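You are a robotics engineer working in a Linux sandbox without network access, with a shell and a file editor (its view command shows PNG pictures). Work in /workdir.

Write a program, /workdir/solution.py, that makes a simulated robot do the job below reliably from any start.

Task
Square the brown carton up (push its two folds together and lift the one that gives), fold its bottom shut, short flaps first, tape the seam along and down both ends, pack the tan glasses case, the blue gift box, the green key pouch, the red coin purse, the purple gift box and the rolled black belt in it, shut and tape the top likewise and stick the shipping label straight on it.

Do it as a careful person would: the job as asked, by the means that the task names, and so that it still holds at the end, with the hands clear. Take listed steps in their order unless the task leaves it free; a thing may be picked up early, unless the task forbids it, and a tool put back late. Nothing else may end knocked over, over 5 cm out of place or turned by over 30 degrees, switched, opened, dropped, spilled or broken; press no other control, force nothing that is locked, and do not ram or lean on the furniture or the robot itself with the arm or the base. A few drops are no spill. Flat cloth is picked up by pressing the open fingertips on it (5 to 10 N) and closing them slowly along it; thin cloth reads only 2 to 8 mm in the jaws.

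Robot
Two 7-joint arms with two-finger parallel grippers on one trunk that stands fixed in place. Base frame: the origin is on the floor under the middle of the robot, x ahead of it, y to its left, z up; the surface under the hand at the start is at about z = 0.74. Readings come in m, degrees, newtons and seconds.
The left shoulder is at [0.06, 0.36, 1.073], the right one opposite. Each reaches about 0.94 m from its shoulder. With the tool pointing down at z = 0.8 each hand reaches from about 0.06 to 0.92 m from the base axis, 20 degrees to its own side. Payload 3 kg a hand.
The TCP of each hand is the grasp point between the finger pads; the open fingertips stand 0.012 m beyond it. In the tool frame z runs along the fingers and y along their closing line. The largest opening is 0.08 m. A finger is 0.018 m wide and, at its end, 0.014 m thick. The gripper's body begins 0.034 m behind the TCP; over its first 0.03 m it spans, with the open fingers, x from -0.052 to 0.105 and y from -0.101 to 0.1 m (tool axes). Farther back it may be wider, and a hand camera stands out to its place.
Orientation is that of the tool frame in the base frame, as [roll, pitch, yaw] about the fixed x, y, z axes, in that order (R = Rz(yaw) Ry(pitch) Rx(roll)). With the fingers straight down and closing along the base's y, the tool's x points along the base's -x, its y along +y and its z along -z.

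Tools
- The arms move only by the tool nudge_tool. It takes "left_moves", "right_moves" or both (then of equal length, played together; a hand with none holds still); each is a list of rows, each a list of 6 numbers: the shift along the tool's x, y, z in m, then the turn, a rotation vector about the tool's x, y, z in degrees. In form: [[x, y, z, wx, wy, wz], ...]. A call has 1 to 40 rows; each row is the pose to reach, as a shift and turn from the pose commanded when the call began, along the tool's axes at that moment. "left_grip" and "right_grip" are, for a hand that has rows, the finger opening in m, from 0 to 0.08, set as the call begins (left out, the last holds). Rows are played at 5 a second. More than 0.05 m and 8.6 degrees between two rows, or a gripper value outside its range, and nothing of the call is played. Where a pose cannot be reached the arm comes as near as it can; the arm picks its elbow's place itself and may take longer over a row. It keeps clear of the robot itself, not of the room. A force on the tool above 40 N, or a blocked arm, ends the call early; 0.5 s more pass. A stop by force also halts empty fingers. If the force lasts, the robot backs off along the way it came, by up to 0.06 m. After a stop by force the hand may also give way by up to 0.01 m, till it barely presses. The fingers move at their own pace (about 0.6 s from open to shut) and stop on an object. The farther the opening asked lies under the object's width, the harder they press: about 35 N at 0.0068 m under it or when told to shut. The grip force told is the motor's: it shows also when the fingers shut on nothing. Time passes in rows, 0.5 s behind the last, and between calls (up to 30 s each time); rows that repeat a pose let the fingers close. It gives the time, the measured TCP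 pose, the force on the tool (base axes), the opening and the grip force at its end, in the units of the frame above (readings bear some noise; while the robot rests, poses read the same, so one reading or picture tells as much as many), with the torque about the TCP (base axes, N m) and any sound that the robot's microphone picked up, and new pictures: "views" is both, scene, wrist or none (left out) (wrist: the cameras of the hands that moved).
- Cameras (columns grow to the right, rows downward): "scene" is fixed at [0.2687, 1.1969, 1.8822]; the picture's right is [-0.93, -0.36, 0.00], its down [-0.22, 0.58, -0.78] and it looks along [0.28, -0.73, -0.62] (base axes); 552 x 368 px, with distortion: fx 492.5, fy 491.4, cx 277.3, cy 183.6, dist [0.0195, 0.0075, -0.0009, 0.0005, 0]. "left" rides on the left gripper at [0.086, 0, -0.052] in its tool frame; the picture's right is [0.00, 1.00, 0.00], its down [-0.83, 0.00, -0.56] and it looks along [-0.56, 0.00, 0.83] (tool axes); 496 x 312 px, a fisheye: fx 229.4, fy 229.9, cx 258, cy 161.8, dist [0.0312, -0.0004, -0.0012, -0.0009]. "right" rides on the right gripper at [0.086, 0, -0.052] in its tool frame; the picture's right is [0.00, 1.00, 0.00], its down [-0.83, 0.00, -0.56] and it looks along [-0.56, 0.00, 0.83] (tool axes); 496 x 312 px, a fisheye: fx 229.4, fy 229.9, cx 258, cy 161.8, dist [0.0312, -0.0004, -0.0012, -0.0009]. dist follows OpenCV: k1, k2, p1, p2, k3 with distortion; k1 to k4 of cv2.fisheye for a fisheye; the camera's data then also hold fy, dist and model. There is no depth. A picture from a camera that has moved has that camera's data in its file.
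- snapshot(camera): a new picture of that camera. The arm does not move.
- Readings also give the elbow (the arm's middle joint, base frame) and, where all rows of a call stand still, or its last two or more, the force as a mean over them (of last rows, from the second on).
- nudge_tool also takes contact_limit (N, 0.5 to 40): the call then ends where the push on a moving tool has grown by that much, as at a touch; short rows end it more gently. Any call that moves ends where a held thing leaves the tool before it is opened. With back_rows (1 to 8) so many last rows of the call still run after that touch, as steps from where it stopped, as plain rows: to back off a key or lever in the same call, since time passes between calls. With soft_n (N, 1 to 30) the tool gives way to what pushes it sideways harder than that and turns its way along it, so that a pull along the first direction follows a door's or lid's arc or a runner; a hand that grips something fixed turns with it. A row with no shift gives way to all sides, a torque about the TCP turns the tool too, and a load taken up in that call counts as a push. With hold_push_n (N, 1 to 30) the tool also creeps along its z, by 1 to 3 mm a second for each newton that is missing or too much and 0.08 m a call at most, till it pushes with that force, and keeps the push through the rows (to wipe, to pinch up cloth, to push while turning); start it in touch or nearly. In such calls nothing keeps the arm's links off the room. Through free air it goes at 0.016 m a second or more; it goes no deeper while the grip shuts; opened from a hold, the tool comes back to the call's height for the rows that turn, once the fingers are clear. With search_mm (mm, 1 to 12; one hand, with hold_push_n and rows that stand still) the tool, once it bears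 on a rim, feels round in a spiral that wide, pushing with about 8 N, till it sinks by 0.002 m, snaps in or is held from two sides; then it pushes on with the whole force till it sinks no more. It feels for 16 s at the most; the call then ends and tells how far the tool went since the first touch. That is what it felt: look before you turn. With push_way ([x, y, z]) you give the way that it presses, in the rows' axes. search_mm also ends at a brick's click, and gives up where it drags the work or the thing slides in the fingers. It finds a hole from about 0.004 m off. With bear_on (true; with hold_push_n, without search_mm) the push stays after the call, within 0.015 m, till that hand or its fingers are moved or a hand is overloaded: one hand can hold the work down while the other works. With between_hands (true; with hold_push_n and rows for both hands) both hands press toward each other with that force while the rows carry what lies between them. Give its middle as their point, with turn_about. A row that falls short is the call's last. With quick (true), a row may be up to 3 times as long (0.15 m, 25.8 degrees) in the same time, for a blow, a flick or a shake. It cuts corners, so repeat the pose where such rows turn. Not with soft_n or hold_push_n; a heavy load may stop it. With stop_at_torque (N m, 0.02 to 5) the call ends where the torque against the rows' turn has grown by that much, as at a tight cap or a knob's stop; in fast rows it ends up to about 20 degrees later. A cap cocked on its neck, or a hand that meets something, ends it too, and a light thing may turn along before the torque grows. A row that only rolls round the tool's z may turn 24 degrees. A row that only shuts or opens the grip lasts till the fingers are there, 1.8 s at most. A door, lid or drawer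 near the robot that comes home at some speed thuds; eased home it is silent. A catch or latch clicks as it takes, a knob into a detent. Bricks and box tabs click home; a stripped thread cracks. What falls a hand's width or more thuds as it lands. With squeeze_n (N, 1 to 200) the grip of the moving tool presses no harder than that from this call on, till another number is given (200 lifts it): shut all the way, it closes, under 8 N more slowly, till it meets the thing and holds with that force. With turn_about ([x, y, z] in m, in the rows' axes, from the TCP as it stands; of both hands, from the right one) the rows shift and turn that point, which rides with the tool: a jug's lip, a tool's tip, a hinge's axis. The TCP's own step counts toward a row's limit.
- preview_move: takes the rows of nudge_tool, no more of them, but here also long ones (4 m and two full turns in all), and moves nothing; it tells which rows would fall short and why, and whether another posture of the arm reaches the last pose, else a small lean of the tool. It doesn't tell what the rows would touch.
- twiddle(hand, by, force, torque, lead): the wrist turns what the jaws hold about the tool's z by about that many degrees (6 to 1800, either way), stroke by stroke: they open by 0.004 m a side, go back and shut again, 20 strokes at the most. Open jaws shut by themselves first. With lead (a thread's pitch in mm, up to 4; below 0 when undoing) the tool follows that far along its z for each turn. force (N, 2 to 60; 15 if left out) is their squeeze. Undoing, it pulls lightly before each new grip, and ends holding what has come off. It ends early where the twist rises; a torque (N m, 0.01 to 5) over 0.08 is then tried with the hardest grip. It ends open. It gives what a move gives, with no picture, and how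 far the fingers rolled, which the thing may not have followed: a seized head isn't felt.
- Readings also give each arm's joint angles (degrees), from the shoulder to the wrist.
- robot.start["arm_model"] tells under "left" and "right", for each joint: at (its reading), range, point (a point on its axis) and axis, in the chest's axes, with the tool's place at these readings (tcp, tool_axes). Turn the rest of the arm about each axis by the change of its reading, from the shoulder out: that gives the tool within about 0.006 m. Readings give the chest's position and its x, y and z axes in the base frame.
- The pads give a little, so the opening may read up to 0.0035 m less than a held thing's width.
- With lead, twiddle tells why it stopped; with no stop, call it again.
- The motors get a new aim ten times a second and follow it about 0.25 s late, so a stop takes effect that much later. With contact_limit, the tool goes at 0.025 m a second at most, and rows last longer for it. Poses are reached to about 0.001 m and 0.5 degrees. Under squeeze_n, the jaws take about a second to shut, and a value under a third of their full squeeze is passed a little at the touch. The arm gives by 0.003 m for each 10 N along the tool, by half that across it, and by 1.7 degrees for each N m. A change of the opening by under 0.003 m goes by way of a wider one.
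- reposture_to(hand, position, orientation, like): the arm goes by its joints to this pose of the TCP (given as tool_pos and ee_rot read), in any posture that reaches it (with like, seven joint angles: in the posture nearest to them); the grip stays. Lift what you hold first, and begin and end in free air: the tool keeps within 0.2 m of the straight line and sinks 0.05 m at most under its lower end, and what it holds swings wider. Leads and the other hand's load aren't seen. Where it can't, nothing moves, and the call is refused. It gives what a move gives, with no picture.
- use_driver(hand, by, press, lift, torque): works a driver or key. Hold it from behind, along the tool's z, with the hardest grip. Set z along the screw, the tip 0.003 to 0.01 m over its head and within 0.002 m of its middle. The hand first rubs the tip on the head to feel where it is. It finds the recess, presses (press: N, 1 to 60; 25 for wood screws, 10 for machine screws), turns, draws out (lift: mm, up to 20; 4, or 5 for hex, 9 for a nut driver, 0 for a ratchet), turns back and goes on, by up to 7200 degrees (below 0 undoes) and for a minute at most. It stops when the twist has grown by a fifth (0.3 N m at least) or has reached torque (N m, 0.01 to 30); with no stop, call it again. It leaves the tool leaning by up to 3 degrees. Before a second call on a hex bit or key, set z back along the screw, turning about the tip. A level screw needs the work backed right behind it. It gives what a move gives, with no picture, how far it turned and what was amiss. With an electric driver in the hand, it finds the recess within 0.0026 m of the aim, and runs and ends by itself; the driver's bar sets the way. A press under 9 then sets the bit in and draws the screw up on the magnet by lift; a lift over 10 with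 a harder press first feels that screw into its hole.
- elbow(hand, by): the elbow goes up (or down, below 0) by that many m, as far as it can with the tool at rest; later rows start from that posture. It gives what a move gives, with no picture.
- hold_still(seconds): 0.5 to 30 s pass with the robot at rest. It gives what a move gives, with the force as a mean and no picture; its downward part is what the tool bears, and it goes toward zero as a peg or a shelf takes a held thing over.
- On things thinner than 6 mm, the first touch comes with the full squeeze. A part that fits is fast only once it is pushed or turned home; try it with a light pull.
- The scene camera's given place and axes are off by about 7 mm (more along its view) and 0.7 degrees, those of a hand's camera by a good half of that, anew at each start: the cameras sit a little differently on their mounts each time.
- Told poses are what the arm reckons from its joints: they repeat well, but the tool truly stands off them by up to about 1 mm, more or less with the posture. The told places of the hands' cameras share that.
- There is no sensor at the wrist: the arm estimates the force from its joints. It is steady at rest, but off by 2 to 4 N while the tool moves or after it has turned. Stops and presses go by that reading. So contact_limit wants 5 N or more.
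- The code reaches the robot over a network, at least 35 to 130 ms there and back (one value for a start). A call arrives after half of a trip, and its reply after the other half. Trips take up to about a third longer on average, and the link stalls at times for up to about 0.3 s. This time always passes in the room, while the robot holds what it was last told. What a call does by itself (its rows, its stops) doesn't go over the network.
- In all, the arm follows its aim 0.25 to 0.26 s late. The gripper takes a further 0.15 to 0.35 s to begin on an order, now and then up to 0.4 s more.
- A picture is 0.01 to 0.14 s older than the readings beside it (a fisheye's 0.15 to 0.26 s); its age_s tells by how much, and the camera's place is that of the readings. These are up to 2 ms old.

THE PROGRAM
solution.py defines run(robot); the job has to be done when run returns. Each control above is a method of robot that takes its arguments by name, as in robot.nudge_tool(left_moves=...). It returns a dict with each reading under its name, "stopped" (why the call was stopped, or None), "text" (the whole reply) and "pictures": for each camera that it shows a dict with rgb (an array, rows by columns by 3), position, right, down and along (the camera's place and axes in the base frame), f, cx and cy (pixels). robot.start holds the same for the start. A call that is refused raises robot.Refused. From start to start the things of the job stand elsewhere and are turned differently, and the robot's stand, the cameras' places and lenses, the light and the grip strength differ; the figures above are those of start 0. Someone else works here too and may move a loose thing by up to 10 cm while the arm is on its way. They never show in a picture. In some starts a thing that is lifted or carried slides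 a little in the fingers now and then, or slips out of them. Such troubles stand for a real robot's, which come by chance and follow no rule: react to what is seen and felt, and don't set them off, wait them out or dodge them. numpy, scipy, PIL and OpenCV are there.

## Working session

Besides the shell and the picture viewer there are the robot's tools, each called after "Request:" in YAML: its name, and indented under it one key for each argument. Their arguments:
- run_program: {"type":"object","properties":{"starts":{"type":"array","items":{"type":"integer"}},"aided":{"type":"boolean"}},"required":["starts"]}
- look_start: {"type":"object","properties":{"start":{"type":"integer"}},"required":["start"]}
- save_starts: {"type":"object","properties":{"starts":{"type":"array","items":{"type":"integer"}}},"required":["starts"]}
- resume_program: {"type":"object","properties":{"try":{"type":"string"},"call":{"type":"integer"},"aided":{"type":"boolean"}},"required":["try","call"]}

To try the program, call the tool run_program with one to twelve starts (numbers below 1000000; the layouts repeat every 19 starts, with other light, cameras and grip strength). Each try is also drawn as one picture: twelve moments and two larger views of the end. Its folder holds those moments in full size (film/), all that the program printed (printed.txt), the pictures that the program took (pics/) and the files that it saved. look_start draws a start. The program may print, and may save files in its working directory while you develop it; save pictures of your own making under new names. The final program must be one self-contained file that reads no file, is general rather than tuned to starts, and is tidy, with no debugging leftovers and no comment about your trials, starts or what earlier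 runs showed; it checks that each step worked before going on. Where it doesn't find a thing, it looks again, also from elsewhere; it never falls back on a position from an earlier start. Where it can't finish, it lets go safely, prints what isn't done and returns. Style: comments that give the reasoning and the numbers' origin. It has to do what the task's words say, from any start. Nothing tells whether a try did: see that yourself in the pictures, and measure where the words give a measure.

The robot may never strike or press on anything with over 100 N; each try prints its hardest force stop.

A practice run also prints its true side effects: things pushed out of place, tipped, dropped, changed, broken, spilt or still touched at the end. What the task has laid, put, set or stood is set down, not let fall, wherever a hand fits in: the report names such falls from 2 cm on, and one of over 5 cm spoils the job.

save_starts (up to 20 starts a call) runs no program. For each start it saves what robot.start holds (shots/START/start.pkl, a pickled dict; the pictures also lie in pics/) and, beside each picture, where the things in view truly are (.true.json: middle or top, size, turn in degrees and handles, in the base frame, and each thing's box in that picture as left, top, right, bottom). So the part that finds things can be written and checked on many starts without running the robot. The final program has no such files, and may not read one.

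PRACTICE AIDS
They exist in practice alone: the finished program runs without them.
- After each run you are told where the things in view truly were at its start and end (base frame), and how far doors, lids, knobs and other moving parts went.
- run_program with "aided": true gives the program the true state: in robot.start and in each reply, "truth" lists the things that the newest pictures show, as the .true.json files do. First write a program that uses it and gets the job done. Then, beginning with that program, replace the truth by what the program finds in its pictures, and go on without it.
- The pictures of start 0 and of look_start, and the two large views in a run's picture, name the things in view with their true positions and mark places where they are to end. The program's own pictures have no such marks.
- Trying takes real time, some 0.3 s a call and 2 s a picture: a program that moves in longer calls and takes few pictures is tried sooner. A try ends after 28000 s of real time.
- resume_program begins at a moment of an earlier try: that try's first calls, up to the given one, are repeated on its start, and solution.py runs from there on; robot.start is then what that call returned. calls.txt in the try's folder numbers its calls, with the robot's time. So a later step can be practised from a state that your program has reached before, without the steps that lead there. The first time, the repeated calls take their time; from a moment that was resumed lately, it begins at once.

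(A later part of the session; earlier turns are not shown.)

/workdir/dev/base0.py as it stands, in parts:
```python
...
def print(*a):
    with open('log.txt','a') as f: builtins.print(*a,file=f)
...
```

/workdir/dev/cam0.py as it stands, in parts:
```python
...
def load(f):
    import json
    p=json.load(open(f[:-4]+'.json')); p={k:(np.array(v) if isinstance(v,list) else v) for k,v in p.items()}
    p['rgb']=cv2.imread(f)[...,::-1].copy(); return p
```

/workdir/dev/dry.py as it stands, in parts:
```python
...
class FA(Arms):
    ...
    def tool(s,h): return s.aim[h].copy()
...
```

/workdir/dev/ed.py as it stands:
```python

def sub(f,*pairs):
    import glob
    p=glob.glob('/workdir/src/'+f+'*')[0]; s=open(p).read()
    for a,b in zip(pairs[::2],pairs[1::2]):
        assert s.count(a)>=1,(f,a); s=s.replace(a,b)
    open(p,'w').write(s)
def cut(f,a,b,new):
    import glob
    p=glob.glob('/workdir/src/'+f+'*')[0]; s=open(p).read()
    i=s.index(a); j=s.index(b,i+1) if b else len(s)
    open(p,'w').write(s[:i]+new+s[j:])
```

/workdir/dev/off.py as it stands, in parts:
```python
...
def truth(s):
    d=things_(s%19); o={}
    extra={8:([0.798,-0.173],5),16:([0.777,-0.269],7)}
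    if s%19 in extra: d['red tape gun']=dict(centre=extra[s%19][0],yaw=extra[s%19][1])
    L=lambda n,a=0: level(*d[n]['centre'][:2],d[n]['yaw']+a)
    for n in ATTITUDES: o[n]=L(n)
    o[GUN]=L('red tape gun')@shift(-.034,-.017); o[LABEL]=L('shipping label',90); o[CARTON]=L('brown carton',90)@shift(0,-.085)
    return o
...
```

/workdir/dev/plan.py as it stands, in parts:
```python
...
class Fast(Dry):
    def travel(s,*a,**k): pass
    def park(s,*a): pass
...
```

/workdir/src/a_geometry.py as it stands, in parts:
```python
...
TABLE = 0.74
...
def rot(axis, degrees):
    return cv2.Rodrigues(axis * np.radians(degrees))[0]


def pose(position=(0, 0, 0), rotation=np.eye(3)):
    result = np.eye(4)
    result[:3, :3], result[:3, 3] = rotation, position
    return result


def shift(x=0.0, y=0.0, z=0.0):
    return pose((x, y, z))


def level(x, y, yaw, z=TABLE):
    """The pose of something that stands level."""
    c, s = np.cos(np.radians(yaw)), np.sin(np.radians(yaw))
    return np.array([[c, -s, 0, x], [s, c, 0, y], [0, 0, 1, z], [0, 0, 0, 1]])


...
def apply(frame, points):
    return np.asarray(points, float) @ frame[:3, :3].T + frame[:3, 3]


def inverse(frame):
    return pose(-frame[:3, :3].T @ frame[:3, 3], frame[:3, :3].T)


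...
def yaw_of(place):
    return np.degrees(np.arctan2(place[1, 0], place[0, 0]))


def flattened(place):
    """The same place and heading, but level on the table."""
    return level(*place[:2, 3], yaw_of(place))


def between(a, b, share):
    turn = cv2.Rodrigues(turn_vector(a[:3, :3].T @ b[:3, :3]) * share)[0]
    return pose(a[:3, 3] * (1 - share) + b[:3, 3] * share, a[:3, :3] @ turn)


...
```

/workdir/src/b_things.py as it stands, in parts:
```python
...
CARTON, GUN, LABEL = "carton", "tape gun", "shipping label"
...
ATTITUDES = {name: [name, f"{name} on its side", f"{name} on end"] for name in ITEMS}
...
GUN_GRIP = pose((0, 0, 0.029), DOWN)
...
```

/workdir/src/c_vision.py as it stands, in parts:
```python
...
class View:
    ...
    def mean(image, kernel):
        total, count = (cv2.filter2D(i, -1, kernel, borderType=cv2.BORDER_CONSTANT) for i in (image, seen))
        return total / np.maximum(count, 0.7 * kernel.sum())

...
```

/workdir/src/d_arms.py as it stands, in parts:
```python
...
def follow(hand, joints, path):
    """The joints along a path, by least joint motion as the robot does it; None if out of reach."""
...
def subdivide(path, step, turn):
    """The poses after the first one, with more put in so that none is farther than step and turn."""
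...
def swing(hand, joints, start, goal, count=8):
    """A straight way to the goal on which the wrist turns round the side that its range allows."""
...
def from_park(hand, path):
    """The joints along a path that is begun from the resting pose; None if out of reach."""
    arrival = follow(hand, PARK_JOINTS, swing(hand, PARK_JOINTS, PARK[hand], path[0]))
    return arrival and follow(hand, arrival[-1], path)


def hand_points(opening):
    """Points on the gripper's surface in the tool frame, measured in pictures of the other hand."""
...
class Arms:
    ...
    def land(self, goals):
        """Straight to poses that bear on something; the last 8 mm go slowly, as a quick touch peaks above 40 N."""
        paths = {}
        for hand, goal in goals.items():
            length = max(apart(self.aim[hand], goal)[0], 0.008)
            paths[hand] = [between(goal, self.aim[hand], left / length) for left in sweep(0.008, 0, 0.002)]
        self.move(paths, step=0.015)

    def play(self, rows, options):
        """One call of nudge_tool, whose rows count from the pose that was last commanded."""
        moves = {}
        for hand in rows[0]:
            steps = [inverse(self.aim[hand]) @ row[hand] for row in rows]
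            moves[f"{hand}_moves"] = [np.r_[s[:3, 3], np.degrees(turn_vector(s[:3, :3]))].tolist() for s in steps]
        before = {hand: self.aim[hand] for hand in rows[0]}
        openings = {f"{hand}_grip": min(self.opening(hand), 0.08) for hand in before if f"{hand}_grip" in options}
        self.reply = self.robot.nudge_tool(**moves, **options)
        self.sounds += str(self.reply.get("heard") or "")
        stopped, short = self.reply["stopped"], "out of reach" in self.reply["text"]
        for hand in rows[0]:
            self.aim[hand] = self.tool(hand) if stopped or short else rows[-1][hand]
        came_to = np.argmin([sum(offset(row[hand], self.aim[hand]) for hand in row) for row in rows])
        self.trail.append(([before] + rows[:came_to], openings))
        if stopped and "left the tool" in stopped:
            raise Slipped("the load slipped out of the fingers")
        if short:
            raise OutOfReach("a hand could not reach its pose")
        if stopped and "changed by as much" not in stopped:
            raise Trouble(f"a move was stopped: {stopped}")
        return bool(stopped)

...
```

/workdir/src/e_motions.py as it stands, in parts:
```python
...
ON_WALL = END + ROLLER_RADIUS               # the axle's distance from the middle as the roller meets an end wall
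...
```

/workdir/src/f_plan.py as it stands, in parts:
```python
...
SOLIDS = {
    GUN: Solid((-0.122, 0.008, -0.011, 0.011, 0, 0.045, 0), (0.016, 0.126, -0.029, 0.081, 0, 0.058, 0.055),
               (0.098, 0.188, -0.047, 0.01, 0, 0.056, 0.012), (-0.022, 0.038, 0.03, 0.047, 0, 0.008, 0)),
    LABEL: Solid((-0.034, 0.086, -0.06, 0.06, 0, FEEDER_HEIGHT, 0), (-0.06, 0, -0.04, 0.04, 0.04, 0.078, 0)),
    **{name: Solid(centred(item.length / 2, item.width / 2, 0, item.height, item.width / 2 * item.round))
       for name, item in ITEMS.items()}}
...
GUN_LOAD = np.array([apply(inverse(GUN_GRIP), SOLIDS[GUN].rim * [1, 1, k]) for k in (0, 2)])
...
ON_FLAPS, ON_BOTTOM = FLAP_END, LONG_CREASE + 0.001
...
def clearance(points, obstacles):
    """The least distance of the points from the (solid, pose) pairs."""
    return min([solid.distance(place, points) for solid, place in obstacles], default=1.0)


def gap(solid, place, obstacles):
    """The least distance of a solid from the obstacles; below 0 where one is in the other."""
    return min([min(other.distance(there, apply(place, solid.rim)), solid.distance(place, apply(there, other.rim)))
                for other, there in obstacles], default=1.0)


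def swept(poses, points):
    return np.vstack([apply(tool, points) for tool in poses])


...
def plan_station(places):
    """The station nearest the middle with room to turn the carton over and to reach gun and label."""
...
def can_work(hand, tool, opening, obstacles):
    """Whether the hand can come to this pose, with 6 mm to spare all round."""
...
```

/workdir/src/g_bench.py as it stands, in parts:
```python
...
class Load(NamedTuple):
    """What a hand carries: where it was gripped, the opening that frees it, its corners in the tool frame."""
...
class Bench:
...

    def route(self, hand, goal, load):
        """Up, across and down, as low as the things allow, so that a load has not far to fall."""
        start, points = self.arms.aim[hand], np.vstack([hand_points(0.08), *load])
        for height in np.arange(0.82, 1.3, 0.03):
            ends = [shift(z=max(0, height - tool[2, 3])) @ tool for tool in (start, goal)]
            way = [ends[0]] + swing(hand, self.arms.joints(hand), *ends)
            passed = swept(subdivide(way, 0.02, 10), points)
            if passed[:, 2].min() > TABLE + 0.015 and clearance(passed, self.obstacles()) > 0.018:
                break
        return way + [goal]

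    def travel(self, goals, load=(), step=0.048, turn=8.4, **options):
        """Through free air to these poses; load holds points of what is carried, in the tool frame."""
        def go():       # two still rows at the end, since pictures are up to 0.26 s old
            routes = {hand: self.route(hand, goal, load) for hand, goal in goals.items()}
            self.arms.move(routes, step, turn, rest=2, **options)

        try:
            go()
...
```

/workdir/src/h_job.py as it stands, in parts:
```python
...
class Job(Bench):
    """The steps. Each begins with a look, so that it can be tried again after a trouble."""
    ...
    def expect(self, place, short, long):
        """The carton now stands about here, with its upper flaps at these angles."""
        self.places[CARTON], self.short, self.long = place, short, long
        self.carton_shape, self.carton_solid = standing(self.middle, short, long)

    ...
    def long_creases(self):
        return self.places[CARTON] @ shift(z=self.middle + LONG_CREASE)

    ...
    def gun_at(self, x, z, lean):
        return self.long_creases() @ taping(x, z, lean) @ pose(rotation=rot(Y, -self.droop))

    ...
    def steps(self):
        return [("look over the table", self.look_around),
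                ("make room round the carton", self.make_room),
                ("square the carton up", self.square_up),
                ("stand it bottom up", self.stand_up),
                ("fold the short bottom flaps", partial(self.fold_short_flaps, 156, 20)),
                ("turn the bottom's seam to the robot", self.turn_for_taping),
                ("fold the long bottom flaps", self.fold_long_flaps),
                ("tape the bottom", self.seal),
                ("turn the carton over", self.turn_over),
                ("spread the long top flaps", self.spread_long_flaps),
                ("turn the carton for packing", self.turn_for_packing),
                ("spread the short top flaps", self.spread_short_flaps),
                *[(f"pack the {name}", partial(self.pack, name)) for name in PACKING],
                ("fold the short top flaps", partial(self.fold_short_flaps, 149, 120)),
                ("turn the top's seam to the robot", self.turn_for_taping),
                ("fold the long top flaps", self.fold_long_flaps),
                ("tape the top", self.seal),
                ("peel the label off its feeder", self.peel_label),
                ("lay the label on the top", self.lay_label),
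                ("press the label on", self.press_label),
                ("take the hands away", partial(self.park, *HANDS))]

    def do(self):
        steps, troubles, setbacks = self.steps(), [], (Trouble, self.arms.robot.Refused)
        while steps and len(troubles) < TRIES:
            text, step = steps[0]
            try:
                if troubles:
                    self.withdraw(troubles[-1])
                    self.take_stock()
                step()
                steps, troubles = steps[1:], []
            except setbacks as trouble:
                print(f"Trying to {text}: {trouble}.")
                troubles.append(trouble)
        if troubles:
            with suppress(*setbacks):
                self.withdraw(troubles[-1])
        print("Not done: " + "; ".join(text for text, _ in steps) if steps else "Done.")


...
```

```bash
cd /workdir; cat > dev/g1.py <<'E'
exec(open('/workdir/dev/off.py').read())
import pickle
B=pickle.load(open('/workdir/dev/bare.pkl','rb'))
class A:
    def joints(s,h): return s.q
for k in range(19):
    P=truth(k); j=Job.__new__(Job); j.places=P; j.leaflet=[]; j.station=plan_station(P); j.middle=ON_FLAPS; j.droop=0; j.load=None
    j.expect(j.station,None,50); j.arms=A(); g=P[GUN]@GUN_GRIP; j.arms.aim={'right':shift(z=.05)@g}; j.arms.q=from_park('right',[g])[-1]
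    low=TABLE+.06-j.long_creases()[2,3]; goal=shift(-.02,-.22)@j.gun_at(ON_WALL+.02,low,0)
    w=j.route('right',goal,GUN_LOAD)
    print(k,'st %.2f gun %.2f %.2f %.0f'%(j.station[1,3],*g[:2,3],yaw_of(P[GUN])),'rel %.2f'%(g[1,3]-j.station[1,3]),'low',[int(1000*(apply(t,np.vstack(GUN_LOAD))[:,2].min()-TABLE)) for t in w],[(n[:3],*np.round(P[n][:2,3]-[0,j.station[1,3]],2).tolist()) for n in ATTITUDES if P[n][1,3]<j.station[1,3]])
E
python3 dev/g1.py
```

```text
0 st -0.00 gun 0.75 -0.37 -8 rel -0.37 low [261, 247, 223, 191, 158, 127, 105, 96, 102, 42] [('gre', 0.82, -0.5), ('red', 0.9, -0.1), ('pur', 0.62, -0.58), ('blu', 0.86, -0.62)]
1 st -0.00 gun 0.70 -0.28 -4 rel -0.28 low [261, 249, 226, 195, 160, 129, 106, 96, 102, 42] [('gre', 0.63, -0.43), ('pur', 0.92, -0.46), ('blu', 0.79, -0.38)]
2 st -0.00 gun 0.72 -0.37 0 rel -0.37 low [261, 251, 229, 198, 163, 131, 107, 96, 102, 42] [('gre', 0.6, -0.5), ('pur', 0.88, -0.52), ('blu', 0.71, -0.55)]
3 st -0.00 gun 0.72 -0.37 0 rel -0.37 low [261, 251, 229, 198, 163, 131, 107, 96, 102, 42] [('gre', 0.66, -0.5), ('pur', 0.91, -0.51), ('blu', 0.79, -0.57)]
4 st 0.16 gun 0.72 -0.10 -8 rel -0.26 low [261, 245, 219, 187, 154, 125, 105, 96, 102, 42] [('gre', 0.6, -0.41), ('pur', 0.93, -0.4), ('blu', 0.77, -0.45)]
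5 st 0.07 gun 0.69 -0.19 5 rel -0.26 low [261, 252, 231, 200, 165, 132, 107, 96, 102, 42] [('gre', 0.7, -0.37), ('pur', 0.92, -0.41), ('blu', 0.82, -0.44)]
6 st -0.00 gun 0.69 -0.31 15 rel -0.31 low [261, 254, 242, 212, 174, 138, 110, 96, 102, 42] [('gre', 0.92, -0.53), ('pur', 0.61, -0.52), ('blu', 0.78, -0.52)]
7 st 0.12 gun 0.73 -0.12 2 rel -0.24 low [261, 250, 228, 196, 161, 130, 106, 96, 102, 42] [('gre', 0.65, -0.38), ('pur', 0.94, -0.35), ('blu', 0.77, -0.41)]
8 st 0.04 gun 0.77 -0.19 5 rel -0.23 low [261, 253, 232, 201, 166, 132, 107, 96, 102, 42] [('gre', 0.65, -0.36), ('pur', 0.76, -0.49), ('blu', 0.9, -0.39)]
9 st 0.01 gun 0.69 -0.25 -4 rel -0.26 low [261, 249, 226, 194, 160, 129, 106, 96, 102, 42] [('gre', 0.67, -0.43), ('pur', 0.93, -0.34), ('blu', 0.79, -0.41)]
10 st -0.00 gun 0.77 -0.28 17 rel -0.28 low [261, 253, 244, 214, 176, 139, 110, 96, 102, 42] [('gre', 0.59, -0.42), ('pur', 0.89, -0.41), ('blu', 0.78, -0.43)]
11 st 0.03 gun 0.72 -0.22 0 rel -0.25 low [261, 251, 229, 197, 162, 130, 106, 96, 102, 42] [('gre', 0.67, -0.44), ('pur', 0.91, -0.36), ('blu', 0.79, -0.37)]
12 st 0.03 gun 0.72 -0.22 0 rel -0.25 low [261, 251, 229, 197, 162, 130, 106, 96, 102, 42] [('gre', 0.69, -0.43), ('pur', 0.89, -0.41), ('blu', 0.76, -0.35)]
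13 st 0.01 gun 0.68 -0.24 -10 rel -0.25 low [261, 246, 221, 190, 156, 126, 105, 96, 102, 42] [('gre', 0.58, -0.4), ('pur', 0.84, -0.39), ('blu', 0.72, -0.4)]
14 st 0.04 gun 0.70 -0.22 5 rel -0.26 low [261, 253, 232, 201, 166, 132, 107, 96, 102, 42] [('gre', 0.64, -0.35), ('pur', 0.82, -0.37), ('blu', 0.69, -0.44)]
15 st -0.00 gun 0.72 -0.32 0 rel -0.32 low [261, 251, 229, 198, 163, 131, 107, 96, 102, 42] [('gre', 0.6, -0.44), ('pur', 0.92, -0.47), ('blu', 0.82, -0.48)]
16 st -0.00 gun 0.75 -0.29 7 rel -0.29 low [261, 254, 235, 204, 168, 134, 108, 96, 102, 42] [('gre', 0.75, -0.42), ('pur', 0.92, -0.45), ('blu', 0.63, -0.45)]
17 st 0.05 gun 0.76 -0.18 -4 rel -0.23 low [261, 248, 225, 193, 159, 128, 106, 96, 102, 42] [('gre', 0.63, -0.41), ('pur', 0.75, -0.37), ('blu', 0.89, -0.38)]
18 st -0.00 gun 0.72 -0.32 0 rel -0.32 low [261, 251, 229, 198, 163, 131, 107, 96, 102, 42] [('gre', 0.62, -0.49), ('pur', 0.89, -0.5), ('blu', 0.79, -0.48)]
```

```bash
cd /workdir; cp -r src keep/src_076; python3 - <<'E'
exec(open('dev/ed.py').read())
cut('g_',"    def route(self, hand, goal, load):","    def travel(",'''    def route(self, hand, goal, load):
        """Up, across and down, as low as the things allow, so that a load has not far to fall."""
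        start, points = self.arms.aim[hand], np.vstack([hand_points(0.08), *load])
        obstacles = self.obstacles(self.load and self.load.name)

        def raised(tool, room):     # an empty hand keeps 48 mm higher than a load need be
            lowest = min(tool[2, 3] - 0.06, apply(tool, points)[:, 2].min() if len(load) else 2)
            return shift(z=max(0, TABLE + room - lowest)) @ tool

        for room in np.arange(0.02, 0.5, 0.03):
            ends = [raised(tool, room) for tool in (start, goal)]
            way = [ends[0]] + [raised(tool, room) for tool in swing(hand, self.arms.joints(hand), *ends)]
            passed = swept(subdivide(way, 0.02, 10), points)
            if passed[:, 2].min() > TABLE + 0.015 and clearance(passed, obstacles) > 0.017:
                break
        return way + [goal]

''')
E
cat > dev/g1.py <<'E'
exec(open('/workdir/dev/off.py').read())
class A:
    def joints(s,h): return s.q
for dx,dy in [(-.02,-.22),(-.02,-.32),(-.02,-.38),(.03,-.32),(.03,-.38),(.06,-.38),(.03,-.44),(.06,-.44)]:
  S=[];L=[]
  for k in range(19):
    P=truth(k); j=Job.__new__(Job); j.places=P; j.leaflet=[]; j.station=plan_station(P); j.middle=ON_FLAPS; j.droop=0; j.load=Load(GUN,'right',0,0,0)
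    j.expect(j.station,None,None); j.arms=A(); g=P[GUN]@GUN_GRIP; j.arms.aim={'right':shift(z=.03)@g}; j.arms.q=from_park('right',[g])[-1]
    low=TABLE+.06-j.long_creases()[2,3]; goal=shift(dx,dy)@j.gun_at(ON_WALL+.02,low,0)
    goal=j.long_creases()@shift(dx,dy)@inverse(j.long_creases())@j.gun_at(ON_WALL+.02,low,0)
    w=j.route('right',goal,GUN_LOAD); ok=follow('right',j.arms.q,w+[j.gun_at(ON_WALL+.016,low,1)]) is not None
    row=[]
    for t in w[:8]:
        G=t@inverse(GUN_GRIP); tip=apply(G,(.188,-.02,0)); yaw=np.degrees(np.arctan2(-G[0,1],G[1,1])); land=level(*tip[:2],yaw)@shift(-.188,.02)
        row.append((gap(SOLIDS[GUN],land,j.obstacles()[-1:])>0, gap(SOLIDS[GUN],land,j.obstacles(GUN)[:-1])>-.005, can_work('right',land@GUN_GRIP,.045,j.obstacles()[-1:]),ok,yaw))
    S.append(row); L.append([int(1000*(apply(t,np.vstack(GUN_LOAD))[:,2].min()-TABLE)) for t in w])
  print(dx,dy,np.max(L,0),np.median(L,0)); print(np.round(np.mean(S,0).T,1))
E
python3 dev/g1.py
```

```text
-0.02 -0.22 [80 89 84 69 50 50 50 50 50 42] [50. 63. 70. 57. 39. 22. 20. 20. 42. 42.]
[[  1.    1.    1.    0.9   0.2   1.    1.    1. ]
 [  1.    1.    0.9   0.8   0.8   0.9   1.    1. ]
 [  1.    1.    1.    0.9   0.2   0.    0.    0. ]
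 [  1.    1.    1.    1.    1.    1.    1.    1. ]
 [  0.9 -11.8 -25.6 -41.6 -59.8 -77.3 -90.6 -98.4]]
-0.02 -0.32 [80 90 96 82 60 50 50 50 50 42] [80. 85. 78. 63. 50. 50. 50. 50. 50. 42.]
[[  1.    1.    1.    1.    0.8   1.    1.    1. ]
 [  1.    0.9   0.6   0.5   0.5   0.5   0.7   0.8]
 [  1.    1.    1.    1.    0.8   0.7   0.4   0. ]
 [  1.    1.    1.    1.    1.    1.    1.    1. ]
 [  0.9 -11.8 -25.6 -41.6 -59.8 -77.3 -90.6 -98.4]]
-0.02 -0.38 [80 90 96 82 60 50 50 50 50 42] [80. 87. 80. 65. 50. 50. 50. 50. 50. 42.]
[[  1.    1.    1.    1.    1.    1.    1.    1. ]
 [  1.    0.9   0.5   0.3   0.3   0.2   0.3   0.4]
 [  1.    1.    1.    1.    1.    1.    0.9   0.8]
 [  1.    1.    1.    1.    1.    1.    1.    1. ]
 [  0.9 -11.8 -25.6 -41.6 -59.8 -77.3 -90.6 -98.4]]
0.03 -0.32 [80 90 96 82 60 50 50 50 50 42] [80. 87. 80. 65. 50. 50. 50. 50. 50. 42.]
[[  1.    1.    1.    1.    1.    1.    1.    1. ]
 [  1.    0.9   0.7   0.5   0.5   0.5   0.5   0.7]
 [  1.    1.    1.    1.    0.9   0.7   0.    0. ]
 [  1.    1.    1.    1.    1.    1.    1.    1. ]
 [  0.9 -11.8 -25.6 -41.6 -59.8 -77.3 -90.6 -98.4]]
0.03 -0.38 [80 90 96 82 60 50 50 50 50 42] [80. 87. 80. 65. 50. 50. 50. 50. 50. 42.]
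[[  1.    1.    1.    1.    1.    1.    1.    1. ]
 [  1.    0.9   0.5   0.3   0.3   0.3   0.4   0.4]
 [  1.    1.    1.    1.    1.    0.8   0.5   0.4]
 [  1.    1.    1.    1.    1.    1.    1.    1. ]
 [  0.9 -11.8 -25.6 -41.6 -59.8 -77.3 -90.6 -98.4]]
0.06 -0.38 [80 90 96 82 60 50 50 50 50 42] [80. 87. 81. 66. 50. 50. 50. 50. 50. 42.]
[[  1.    1.    1.    1.    1.    1.    1.    1. ]
 [  1.    0.9   0.5   0.2   0.2   0.3   0.4   0.4]
 [  1.    1.    1.    1.    0.9   0.5   0.    0. ]
 [  1.    1.    1.    1.    1.    1.    1.    1. ]
 [  0.9 -11.8 -25.6 -41.6 -59.8 -77.3 -90.6 -98.4]]
0.03 -0.44 [80 90 96 82 60 50 50 50 50 42] [80. 86. 80. 64. 50. 50. 50. 50. 50. 42.]
[[  1.    1.    1.    1.    1.    1.    1.    1. ]
 [  1.    0.7   0.4   0.2   0.2   0.2   0.2   0.2]
 [  1.    1.    1.    1.    1.    0.9   0.7   0.9]
 [  1.    1.    1.    1.    1.    1.    1.    1. ]
 [  0.9 -11.8 -25.6 -41.6 -59.8 -77.3 -90.6 -98.4]]
0.06 -0.44 [80 90 96 82 60 50 50 50 50 42] [80. 86. 80. 64. 50. 50. 50. 50. 50. 42.]
[[  1.    1.    1.    1.    1.    1.    1.    1. ]
 [  1.    0.7   0.3   0.1   0.1   0.2   0.2   0.2]
 [  1.    1.    1.    1.    1.    0.7   0.2   0. ]
 [  1.    1.    1.    1.    1.    1.    1.    1. ]
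 [  0.9 -11.8 -25.6 -41.6 -59.8 -77.3 -90.6 -98.4]]
```

```bash
cd /workdir; for r in runs/06[0-9]_* runs/07[0-5]_*; do f=$r/log.txt; [ -f $f ] || f=$r/printed.txt; n=$(grep -c 'slipped' $f); if [ $n -gt 0 ]; then echo "$r: $(grep -h '^Trying' $f | sed -e 's/Trying to //; s/the load slipped out of the fingers/SLIP/; s/pack the //' | cut -c1-45 | tr '\n' '|')"; fi; done; ls -d runs/06[0-9]_* runs/07[0-5]_* | wc -l
```

```text
runs/060_start140: tape the bottom: SLIP.|tape the bottom: SLIP.|tape the bottom: a hand could not reach its p|
runs/063_start153: make room round the carton: a move was stoppe|make room round the carton: a move was stoppe|make room round the carton: the hand felt not|tape the bottom: no tape is seen on the far w|tape the bottom: no tape is seen on the far w|tape the bottom: no tape is seen on the far w|tape the bottom: no tape is seen on the far w|tape the bottom: SLIP.|
runs/064_start153: make room round the carton: a move was stoppe|red coin purse: the carton is not seen under |rolled black belt: SLIP.|lay the label on the top: a hand could not re|lay the label on the top: not seen on the tab|lay the label on the top: not seen on the tab|lay the label on the top: not seen on the tab|lay the label on the top: not seen on the tab|
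runs/066_start169: tan glasses case: SLIP.|tape the top: the tape gun has turned in the |
runs/068_start204: green key pouch: SLIP.|green key pouch: the green key pouch is not s|green key pouch: the green key pouch is not s|green key pouch: the green key pouch is not s|green key pouch: the green key pouch is not s|
runs/068_start208: green key pouch: SLIP.|
runs/072_start306: blue gift box: SLIP.|
runs/072_start309: tape the bottom: SLIP.|tan glasses case: SLIP.|purple gift box: SLIP.|purple gift box: the hand felt nothing where |
runs/072_start313: red coin purse: SLIP.|purple gift box: the fingers cannot get at th|purple gift box: the fingers cannot get at th|purple gift box: the fingers cannot get at th|purple gift box: the fingers cannot get at th|purple gift box: the fingers cannot get at th|
runs/075_start315: tape the bottom: SLIP.|tape the bottom: SLIP.|tape the bottom: SLIP.|tape the top: the tape gun has turned in the |tape the top: SLIP.|tape the top: SLIP.|
runs/075_start319: purple gift box: SLIP.|tape the top: SLIP.|
runs/075_start321: green key pouch: SLIP.|rolled black belt: SLIP.|rolled black belt: SLIP.|tape the top: a move was stopped: stopped in |tape the top: a hand could not reach its pose|tape the top: a hand could not reach its pose|tape the top: a hand could not reach its pose|tape the top: a hand could not reach its pose|
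runs/075_start322: tape the bottom: SLIP.|green key pouch: SLIP.|
runs/075_start327: rolled black belt: SLIP.|tape the top: SLIP.|
57
```

```bash
cd /workdir; cat src/c_vision.py
```

```text
# ---------------------------------------------------------------------------- vision

# Colours as (log red/green, log blue/green, log brightness), each less the table's own value,
# which takes out a camera's cast and exposure. They are medians over pictures of the things.
PALETTE = [
    ("table", 0.00, 0.00, 0.0), ("table", 0.03, 0.00, -0.6), ("wall", -0.35, -0.17, -0.1),
    ("card", 0.54, -0.31, 0.1), ("card", 0.57, -0.33, -0.7), ("beige", 0.44, -0.17, -0.3),
    ("tan", 0.70, -0.48, 0.0), ("tape", 0.71, -0.65, -0.2),
    ("red", 1.15, -0.09, -0.3), ("red", 0.90, -0.07, -0.5),
    ("blue", 0.03, 0.42, -0.5), ("blue", 0.15, 0.27, -0.2),
    ("green", -0.02, -0.24, -0.4), ("green", 0.00, -0.18, -0.9),
    ("purple", 0.60, 0.45, -0.4), ("purple", 0.55, 0.25, 0.0), ("purple", 0.38, 0.32, -1.0),
    ("dark", 0.38, -0.03, -0.6), ("dark", 0.30, 0.06, -1.1),
    ("grey", 0.33, 0.01, 0.1), ("white", 0.33, 0.02, 0.6),
]
COLOUR_NAMES = np.array([entry[0] for entry in PALETTE])
COLOUR_VALUES = np.array([entry[1:] for entry in PALETTE], np.float32)
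COLOUR_WEIGHTS = np.float32([1, 1, 0.25])   # shadows change brightness four times as much as hue
MAP_STEP = 0.004
MAP_X = np.arange(0.36, 1.10, MAP_STEP)     # the part of the room that the arms can reach
MAP_Y = np.arange(-0.90, 0.90, MAP_STEP)
MOUNT_SPREAD = np.array([0.004] * 3 + [np.radians(0.4)] * 3)    # as stated for a hand camera


def cells(points):
    """The rows and columns of the map that these points lie in."""
    return tuple(np.int32(np.clip((points[..., k] - axis[0]) / MAP_STEP, 0, len(axis) - 1))
                 for k, axis in enumerate((MAP_X, MAP_Y)))


def patches(mask):
    """The connected parts of a map, numbered from 1; what is under 28 mm across is left out."""
    return cv2.connectedComponents(cv2.morphologyEx(np.uint8(mask), cv2.MORPH_OPEN, np.ones((7, 7))))[1]


def sample(image, pixels):
    pixels = pixels.astype(np.float32)
    return cv2.remap(image, pixels[..., 0], pixels[..., 1], cv2.INTER_LINEAR)


def cast(points, eye, z):
    """Where the rays from the eye through these points meet the level z."""
    return eye[:2] + (points[:, :2] - eye[:2]) * ((eye[2] - z) / (eye[2] - points[:, 2:]))


class View:
    """A picture of a hand camera, its pixels sorted by colour."""

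    def __init__(self, picture, hand, tool, opening, mounts, load=None):
        self.picture, self.hand, self.mounts = picture, hand, mounts
        self.told = pose(picture["position"],
                         np.column_stack([picture[axis] for axis in ("right", "down", "along")]))
        self.rgb = cv2.GaussianBlur(np.float32(picture["rgb"]), (0, 0), 0.8)
        self.open = self.beside_fingers(tool, opening, load)
        log = np.log(self.rgb + 8)
        tones = np.dstack([log[..., 0] - log[..., 1], log[..., 2] - log[..., 1], log.mean(2)])
        self.tones = tones - self.table_tone(tones)
        misfit = [(((self.tones - value) * COLOUR_WEIGHTS) ** 2).sum(2) for value in COLOUR_VALUES]
        self.colour, self.regions = np.argmin(misfit, 0), {}

    def beside_fingers(self, tool, opening, load):
        """1 where the picture shows the room: inside the lens's circle, and off the fingers and an item in them."""
        clear = np.uint8(self.rgb.max(2) > 7)
        parts = [prism(rectangle(-0.011, 0.011, side * (opening / 2 + inner), side * (opening / 2 + outer)), z0, z1)
                 for side in (1, -1)
                 for z0, z1, inner, outer in ((-0.012, 0.014, -0.003, 0.017), (-0.045, -0.012, 0.002, 0.029))]
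        if load and load.hand == self.hand and load.name in ITEMS:
            parts.append(load.corners)
        for part in parts:
            cv2.fillConvexPoly(clear, cv2.convexHull(np.int32(self.project(apply(tool, part.reshape(-1, 3))))), 0)
        return np.float32(clear)

    def table_tone(self, tones):
        """The table is the blue-green surface in front of the robot; the walls are a purer green."""
        grid = np.stack(np.meshgrid(np.arange(0.55, 1.0, 0.01), np.arange(-0.7, 0.7, 0.01), [TABLE]), -1)
        pixels = self.project(grid[:, :, 0])
        seen = sample(tones, pixels)[sample(self.open, pixels) > 0.99]
        teal = seen[(seen[:, 0] < -0.17) & (seen[:, 0] > -0.5) & (abs(seen[:, 1] + 0.04) < 0.13)]
        return np.median(teal, 0) if len(teal) > 20 else np.float32([-0.33, -0.05, 4.77])

    def camera(self):
        return nudged(self.told, self.mounts[self.hand])

    def project(self, points):
        """Pixels of base-frame points, by OpenCV's fisheye model."""
        local = apply(inverse(self.camera()), points)
        radius = np.hypot(local[..., 0], local[..., 1]) + 1e-12
        angle = np.minimum(np.arctan2(radius, local[..., 2]), 1.5)
        bent = angle * np.polyval(list(self.picture["dist"])[::-1] + [1], angle ** 2) / radius
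        p = self.picture
        return local[..., :2] * bent[..., None] * [p["f"], p["fy"]] + [p["cx"], p["cy"]]

    def trust(self, points):
        """How much this view counts for these points: the steeper it looks at them, the less is hidden."""
        ray = points - self.camera()[:3, 3]
        return (ray[..., 2] / np.linalg.norm(ray, axis=-1)) ** 6

    def mask(self, colours):
        return np.float32(np.isin(COLOUR_NAMES, colours)[self.colour])

    def region(self, colours):
        """Where a thing of these colours is, with its print and studs, and what is seen through it."""
        key = tuple(colours)
        if key not in self.regions:
            closed = cv2.morphologyEx(self.mask(colours), cv2.MORPH_CLOSE, np.ones((3, 3)))
            self.regions[key] = np.float32(binary_fill_holes(closed))
        return self.regions[key]

    def share(self, colours, points):
        """The share of the visible ones among these points that show one of the colours."""
        pixels = self.project(points)[None]
        visible = sample(self.open, pixels)
        return float((sample(self.mask(colours), pixels) * visible).sum() / max(visible.sum(), 1))

    def tones_along(self, frame, start, end):
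        """The tones at 400 points on a line that is given in a frame."""
        return sample(self.tones, self.project(apply(frame, np.linspace(start, end, 400)))[None])[0]

    def outline(self, shape, place):
        """The shape's sample points that lie on its outline, their pixels and outward normals."""
        eye = self.camera()[:3, 3]
        world = apply(place, shape.points)
        flat = cast(world, eye, TABLE)
        along = cast(apply(place, shape.points + 0.001 * shape.tangents), eye, TABLE) - flat
        across = along[:, ::-1] * [1, -1] / (np.linalg.norm(along, axis=1, keepdims=True) + 1e-12)
        hulls = [ConvexHull(cast(apply(place, part.reshape(-1, 3)), eye, TABLE), qhull_options="QJ").equations
                 for part in shape.parts]

        def outside(distance):
            probe = flat + distance * across
            return np.all([(probe @ h[:, :2].T + h[:, 2]).max(1) > 0 for h in hulls], 0)

        way = 1.0 * (outside(0.0004) & outside(0.01)) - (outside(-0.0004) & outside(-0.01))
        keep = way != 0
        pixels, ahead, beyond = (
            self.project(np.column_stack([spot, np.full(len(spot), TABLE)])[keep])
            for spot in (flat, flat + along, flat + 0.001 * way[:, None] * across))
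        normals = (ahead - pixels)[:, ::-1] * [1, -1]
        normals *= (np.sign((normals * (beyond - pixels)).sum(1))
                    / (np.linalg.norm(normals, axis=1) + 1e-12))[:, None]
        return shape.points[keep], pixels, normals

    def edges(self, shape, place, reach):
        """Look up to reach pixels across the outline for the step out of the shape's colours.

        Gives the points that found one, its pixels, the normals, and how many points were in view.
        """
        points, pixels, normals = self.outline(shape, place)
        reach = round(reach * max(1, 0.25 / apart(self.told, place)[0]))       # at least 1 mm for each pixel asked
        offsets = np.arange(-reach - 3, reach + 3.1, 0.5)
        lines = pixels[:, None] + offsets[:, None] * normals[:, None]
        rgb, own, clear = (sample(image, lines) for image in (self.rgb, self.region(shape.colours), self.open))

        def moved(values, by):
            return values[:, 6 + by:len(offsets) - 6 + by]

        # The colours 2 to 3 pixels to either side say which step is meant; its steepest place
        # says where it is, whatever the blur.
        gate = (np.maximum(moved(own, -4), moved(own, -6)) * (1 - np.maximum(moved(own, 4), moved(own, 6)))
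                * moved(clear, -6) * moved(clear, 6))
        before, slope, after = (np.linalg.norm(moved(rgb, k + 1) - moved(rgb, k - 1), axis=2) for k in (-1, 0, 1))
        centre = offsets[6:-6]
        score = (gate > 0.5) * (slope >= before) * (slope >= after) * slope / (1 + (centre / reach) ** 2)
        rows, best = np.arange(len(points)), score.argmax(1)
        a, b, c = before[rows, best], slope[rows, best], after[rows, best]
        steepest = centre[best] + 0.25 * (a - c) / np.minimum(a - 2 * b + c, -1e-6)
        found = score[rows, best] > 2
        in_view = int((clear[:, len(offsets) // 2] > 0.99).sum())
        return points[found], (pixels + steepest[:, None] * normals)[found], normals[found], in_view


def colour_map(views, colours, heights=(0,)):
    """A map of the table: how much each cell shows these colours at all these heights, and whether it is seen.

    With the heights of a thing's foot and top, just its ground plan is left of its outline.
    """
    grid = np.stack(np.meshgrid(np.add(heights, TABLE), MAP_X, MAP_Y, indexing="ij"), -1)[..., [1, 2, 0]]
    total, weights = 0, 0
    for view in views:
        mask = view.mask(colours) if "table" in colours else view.region(colours)
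        layers = [view.project(layer) for layer in grid]
        own, seen = (np.min([sample(image, pixels) for pixels in layers], 0) for image in (mask, view.open))
        weight = seen * view.trust(grid[0])
        total, weights = total + weight * own, weights + weight
    return np.float32(total / (weights + 1e-9)), np.float32(weights > 1e-4)


def search(views, shape, yaws, allowed, on_table, raised):
    """Slide the shape's ground plan over the colour map. Gives (score, pose) for each yaw, the best first.

    The inside should have the shape's colours, and a 12 mm band around it should not; with
    on_table the band should show the table. The score is 1 at most.
    """
    own, seen = colour_map(views, shape.colours, np.add(shape.heights, raised))
    foreign = own + 0.4 * (seen - colour_map(views, ["table"], shape.heights[-1:])[0]) if on_table else own

    def mean(image, kernel):
        total, count = (cv2.filter2D(i, -1, kernel, borderType=cv2.BORDER_CONSTANT) for i in (image, seen))
        return total / np.maximum(count, 0.7 * kernel.sum())

    found = []
    for yaw in yaws:
        corners = [apply(level(0, 0, yaw), part.reshape(-1, 3))[:, 1::-1] / MAP_STEP
                   for part in shape.parts if part[..., 2].min() < 0.08]       # flaps are no part of the ground plan
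        half = int(max(abs(c).max() for c in corners)) + 6
        inside = np.zeros((2 * half + 1,) * 2, np.float32)
        for c in corners:
            cv2.fillConvexPoly(inside, cv2.convexHull(np.int32(np.round(c + half))), 1)
        band = cv2.dilate(inside, np.ones((9, 9))) - cv2.dilate(inside, np.ones((3, 3)))
        score = np.where(allowed, mean(own, inside) - mean(foreign, band), -9)
        i, j = np.unravel_index(score.argmax(), score.shape)
        found.append((float(score[i, j]), level(MAP_X[i], MAP_Y[j], yaw, TABLE + raised)))
    return sorted(found, key=lambda option: -option[0])


def fit(views, things, reaches=(8, 4, 2), calibrate=False, tilting=False):
    """Move each (shape, pose) until its outline lies on the edges in the views: on its level, unless tilting.

    With calibrate, the errors of the cameras' mounts are fitted too; views with differently turned
    hands tell them apart from the things' places. Gives the poses, and for each the share of its
    visible outline that found an edge.
    """
    shapes, places = zip(*things)
    mounts = views[0].mounts
    freedoms = np.diag([0.001] * 3 + [np.radians(1)] * 3)[range(6) if tilting else [0, 1, 5]]
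    count = len(freedoms) * len(places)
    for reach in reaches:
        matches = [(view, k, *view.edges(shape, places[k], reach))
                   for view in views for k, shape in enumerate(shapes)]

        def moved(values):
            if calibrate:
                mounts.update(zip(HANDS, values[count:].reshape(2, 6) * MOUNT_SPREAD))
            return list(map(nudged, places, values[:count].reshape(len(places), -1) @ freedoms))

        def misses(values):
            now = moved(values)
            pixels = [((view.project(apply(now[k], points)) - found) * normals).sum(1)
                      for view, k, points, found, normals, _ in matches]
            return np.concatenate(pixels + [0.05 * values[:count], 2 * values[count:]])

        start = np.concatenate([np.zeros(count)] + [mounts[hand] / MOUNT_SPREAD for hand in HANDS if calibrate])
        places = moved(least_squares(misses, start, loss="soft_l1", f_scale=reach / 5, max_nfev=25).x)
    counts = np.zeros((len(places), 2))
    for view, k, points, _, _, in_view in matches:
        counts[k] += view.trust(places[k][:3, 3]) * np.array([len(points), in_view])
    return places, counts[:, 0] / np.maximum(counts[:, 1], 0.5)
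```

```bash
cd /workdir; for r in runs/060_start140 runs/063_start153 runs/075_start315 runs/075_start319 runs/075_start321 runs/075_start322 runs/075_start327; do echo == $r; grep -B3 -E 'STOP' $r/log.txt | grep -B3 -A1 -E ' T-?[0-9]' | cut -c1-150; done
```

```text
== runs/060_start140
 c83 t295 |R 747 -115 769 F-2,2,0 w24 
 c84 t296 |R 747 -115 769 F0,1,0 w22 T-0.4,-0.3,-0.0 w22.1 
 c86 t298 |R 747 -115 819 F0,2,-2 w0 
--
--
 c111 t346 |R 745 -120 769 F1,-2,0 w24 
 c112 t348 |R 756 -120 769 F-1,-2,-1 w24 
 c113 t349 |R 757 -120 769 F0,-3,-2 w22 T0.1,-0.1,-0.1 w22.1 
 c115 t352 |R 756 -120 819 F0,-3,-3 w0  STOP stopped in row 8 (right hand): the held thing left the tool; the commanded pose is now the measured one
== runs/063_start153
 c35 t85 |L 646 257 783 F-2,1,0 w3  STOP stopped in row 6 (left hand): the force on the tool passed its limit at 40 N (the readings are from after the
--
 c424 t993 |R 696 -282 769 F-3,-2,2 w24 
 c425 t994 |R 696 -281 768 F-2,-4,2 w22 T0.4,-0.1,-0.1 w22.1 
 c427 t997 |R 696 -281 820 F0,-3,2 w0 
== runs/075_start315
 c92 t291 |R 729 -217 769 F0,-1,-1 w24 
 c93 t292 |R 729 -217 770 F1,-1,-1 w22 T0.2,0.1,-0.1 w22.0 
 c95 t295 |R 729 -217 822 F1,-1,-1 w28 
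 c96 t296 |R 729 -218 845 F1,-1,0 w0  STOP stopped in row 3 (right hand): the held thing left the tool; the commanded pose is now the measured one
--
 c121 t341 |R 722 -230 769 F-3,2,0 w24 
 c122 t342 |R 722 -230 769 F-2,1,0 w22 T-0.2,-0.1,-0.2 w22.0 
 c124 t344 |R 722 -230 819 F-1,2,-4 w22 T-0.2,-0.0,0.1 w21.9 
 c125 t346 |R 733 -231 883 F-1,2,0 w0  STOP stopped in row 8 (right hand): the held thing left the tool; the commanded pose is now the measured one
--
 c149 t390 |R 713 -300 769 F0,0,1 w24 
 c150 t392 |R 724 -296 770 F-1,2,0 w24 
 c151 t392 |R 724 -296 769 F0,2,1 w22 T-0.3,-0.4,-0.0 w22.0 
 c153 t395 |R 724 -296 819 F0,2,1 w0  STOP stopped in row 8 (right hand): the held thing left the tool; the commanded pose is now the measured one
--
 c337 t768 |R 635 14 787 F-1,-1,3 w39 
 c338 t770 |R 635 13 771 F0,0,0 w39  STOP stopped in row 4 (right hand): the force on the tool changed by as much as was asked; the commanded pose now
--
 c460 t1160 |R 773 -428 1066 F-1,0,-6 w22 T-0.1,-0.2,-0.3 w21.9 
 c461 t1166 |R 715 -215 879 F1,0,-3 w22 T-0.0,0.3,0.1 w21.9 
 c462 t1168 |R 719 -214 791 F-2,-2,15 w22 T0.0,0.1,0.1 w21.9 
 c463 t1169 |R 718 -215 791 F0,0,-2 w22 T-0.1,0.1,0.1 w21.9  STOP stopped in row 2 (right hand): the force on the tool changed by as much as was asked
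--
 c481 t1205 |R 724 -215 769 F-2,2,2 w24 
 c482 t1206 |R 724 -214 769 F1,2,1 w22 T-0.4,-0.3,-0.2 w21.9 
 c484 t1208 |R 723 -214 819 F0,1,-3 w22 T-0.3,0.1,0.0 w21.9 
 c485 t1211 |R 742 -219 890 F-1,1,0 w0  STOP stopped in row 10 (right hand): the held thing left the tool; the commanded pose is now the measured one
--
 c545 t1326 |R 427 -130 1016 F-1,2,-5 w22 T-0.0,0.1,-0.4 w22.0 
 c546 t1327 |L 688 84 925 F-1,-1,0 w80 
== runs/075_start319
 c284 t687 |R 824 -474 883 F0,0,-2 w0  STOP stopped in row 3 (right hand): the held thing left the tool; the commanded pose is now the measured one
--
 c371 t997 |R 727 -312 769 F0,2,1 w24 
 c372 t998 |R 726 -312 770 F0,1,0 w22 T-0.2,-0.1,-0.2 w22.2 
 c374 t1001 |R 726 -312 819 F1,1,-5 w22 T-0.1,0.2,-0.1 w21.9 
 c375 t1005 |R 753 -298 929 F-1,0,0 w0  STOP stopped in row 15 (right hand): the held thing left the tool; the commanded pose is now the measured one
== runs/075_start321
 c353 t877 |L 673 310 834 F0,0,-3 w55 
 c354 t879 |L 662 242 981 F0,-1,-1 w38  STOP stopped in row 7 (left hand): the held thing left the tool; the commanded pose is now the measured one
--
 c429 t1170 |R 772 -184 819 F0,2,-4 w22 T-0.3,0.1,0.1 w22.0 
 c430 t1178 |R 808 -210 1043 F0,2,-2 w22 T-0.5,-0.0,0.2 w22.0 
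droop -0.8
 c432 t1181 |R 828 14 1043 F3,3,4 w22 T-0.4,-0.1,0.4 w22.4 thud STOP stopped in row 8 (right hand): the force on the tool passed its limit at 43 N (th
== runs/075_start322
 c89 t292 |R 718 -317 769 F0,-1,1 w24 
 c90 t293 |R 730 -316 769 F-1,-1,-1 w24 
 c91 t294 |R 730 -317 769 F-1,0,-1 w22 T0.1,-0.1,-0.1 w22.0 
 c93 t297 |R 730 -317 820 F0,0,-2 w0  STOP stopped in row 8 (right hand): the held thing left the tool; the commanded pose is now the measured one
== runs/075_start327
 c343 t837 |L 607 105 830 F-1,0,0 w55  STOP stopped in row 4 (left hand): the force on the tool changed by as much as was asked; the commanded pose no
--
 c389 t1063 |R 729 -100 769 F-2,0,1 w24 
 c390 t1064 |R 729 -101 769 F-2,-2,2 w22 T0.1,-0.2,-0.2 w22.1 
 c392 t1066 |R 729 -100 820 F0,0,0 w30 
```

```bash
cd /workdir; cat > dev/g2.py <<'E'
exec(open('/workdir/dev/off.py').read())
NOSE=np.array([.188,-.02,0])
def raising(place,end,p):
    start=flattened(place@shift(*NOSE)); out=[]
    for s in np.linspace(0,1,9):
        f=pose(between(start,end,s)[:3,3],between(start,end,s**p)[:3,:3])
        out.append((f@shift(*-NOSE), shift(z=.04)@f@pose(rotation=rot(Y,90*s))@shift(*-NOSE)@GUN_GRIP))
    return out
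J=[]
for k in range(19):
    P=truth(k); j=Job.__new__(Job); j.places=P; j.leaflet=[]; j.station=plan_station(P); j.middle=ON_FLAPS; j.droop=0
    j.expect(j.station,None,None); J.append(j)
for xe,dy,ye,p in [(.7,-.34,-60,1),(.7,-.34,-60,1.5),(.72,-.36,-65,1),(.72,-.36,-65,1.5),(.74,-.38,-70,1),(.74,-.38,-70,1.4),(.76,-.38,-80,1.4),(.7,-.34,-50,1)]:
  S=[];M=[]
  for j in J:
    P=j.places; w=raising(P[GUN],level(xe,j.station[1,3]+dy,ye),p); low=TABLE+.06-j.long_creases()[2,3]
    q=from_park('right',[w[0][1]])[-1]; row=[]; m=[]
    for land,t in w+[(w[-1][0],j.gun_at(ON_WALL+.016,low,1))]:
        r=follow('right',q,[t]); q=r[-1] if r else q; m.append(q)
        row.append((gap(SOLIDS[GUN],land,j.obstacles()[-1:])>0, gap(SOLIDS[GUN],land,j.obstacles(GUN)[:-1])>-.005, can_work('right',land@GUN_GRIP,.045,j.obstacles(GUN)),bool(r)))
    S.append(row); M.append(m)
  print(xe,dy,ye,p,np.round(np.min(M,(0,1))),np.round(np.max(M,(0,1)))); print(np.round(np.mean(S,0).T,2))
E
python3 dev/g2.py
```

```text
0.7 -0.34 -60 1 [-7. 35. -1. 34. -6. 36. -9.] [ 17.  68.  34. 108.  84. 119.  56.]
[[1.   1.   1.   1.   1.   1.   0.89 0.32 0.   0.  ]
 [1.   1.   1.   1.   1.   0.95 0.95 0.95 0.95 0.95]
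 [1.   1.   0.89 0.74 0.47 0.37 0.26 0.16 0.   0.  ]
 [1.   1.   1.   0.95 0.63 0.05 0.   0.   0.   0.37]]
0.7 -0.34 -60 1.5 [-7. 35. -1. 33. -6. 36. -9.] [ 17.  68.  34. 108.  83. 121.  54.]
[[1.   1.   1.   1.   1.   1.   1.   0.84 0.   0.  ]
 [1.   1.   1.   1.   1.   0.95 0.95 0.95 0.95 0.95]
 [1.   1.   1.   1.   1.   0.89 0.63 0.16 0.   0.  ]
 [1.   1.   1.   1.   0.42 0.   0.   0.   0.   0.42]]
0.72 -0.36 -65 1 [-7. 36. -1. 34. -6. 36. -9.] [ 17.  67.  34. 108.  82. 117.  54.]
[[1.   1.   1.   1.   1.   1.   0.84 0.16 0.   0.  ]
 [1.   1.   1.   1.   0.95 0.95 0.84 0.89 0.68 0.68]
 [1.   1.   0.89 0.74 0.63 0.42 0.26 0.16 0.   0.  ]
 [1.   1.   1.   0.84 0.32 0.   0.   0.   0.   0.53]]
0.72 -0.36 -65 1.5 [-7. 35. -1. 35. -6. 36. -9.] [ 17.  67.  35. 108.  82. 122.  56.]
[[1.   1.   1.   1.   1.   1.   1.   0.84 0.   0.  ]
 [1.   1.   1.   1.   0.95 0.89 0.84 0.89 0.68 0.68]
 [1.   1.   1.   1.   1.   1.   0.84 0.42 0.   0.  ]
 [1.   1.   1.   0.84 0.21 0.   0.   0.   0.   0.53]]
0.74 -0.38 -70 1 [-7. 36. -1. 39. -6. 36. -9.] [ 17.  67.  35. 108.  83. 111.  56.]
[[1.   1.   1.   1.   1.   1.   0.84 0.16 0.   0.  ]
 [1.   1.   1.   1.   0.84 0.84 0.79 0.68 0.63 0.63]
 [1.   1.   0.89 0.74 0.63 0.58 0.42 0.16 0.   0.  ]
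 [1.   1.   1.   0.74 0.11 0.   0.   0.   0.   0.63]]
0.74 -0.38 -70 1.4 [-7. 36. -1. 35. -6. 36. -9.] [ 17.  68.  35. 108.  82. 112.  56.]
[[1.   1.   1.   1.   1.   1.   1.   0.63 0.   0.  ]
 [1.   1.   1.   0.95 0.84 0.79 0.79 0.74 0.63 0.63]
 [1.   1.   1.   1.   1.   0.95 0.95 0.42 0.   0.  ]
 [1.   1.   1.   0.79 0.05 0.   0.   0.   0.   0.42]]
0.76 -0.38 -80 1.4 [-23.  36.  -1.  37.  -6.  36.  -9.] [ 17.  79.  35. 108.  80. 102.  67.]
[[1.   1.   1.   1.   1.   1.   0.53 0.   0.   0.  ]
 [1.   1.   1.   1.   0.84 0.84 0.79 0.74 0.63 0.63]
 [1.   1.   1.   1.   0.84 0.63 0.42 0.   0.   0.  ]
 [1.   1.   1.   0.63 0.   0.   0.   0.   0.05 0.26]]
0.7 -0.34 -50 1 [-7. 35. -1. 35. -6. 36. -9.] [ 17.  67.  34. 108.  82. 120.  54.]
[[1.   1.   1.   1.   1.   1.   1.   1.   1.   1.  ]
 [1.   1.   1.   1.   1.   0.95 0.95 0.95 0.95 0.95]
 [1.   1.   1.   0.89 0.84 0.84 0.74 0.84 0.95 0.95]
 [1.   1.   1.   0.95 0.53 0.   0.   0.   0.   0.32]]
```

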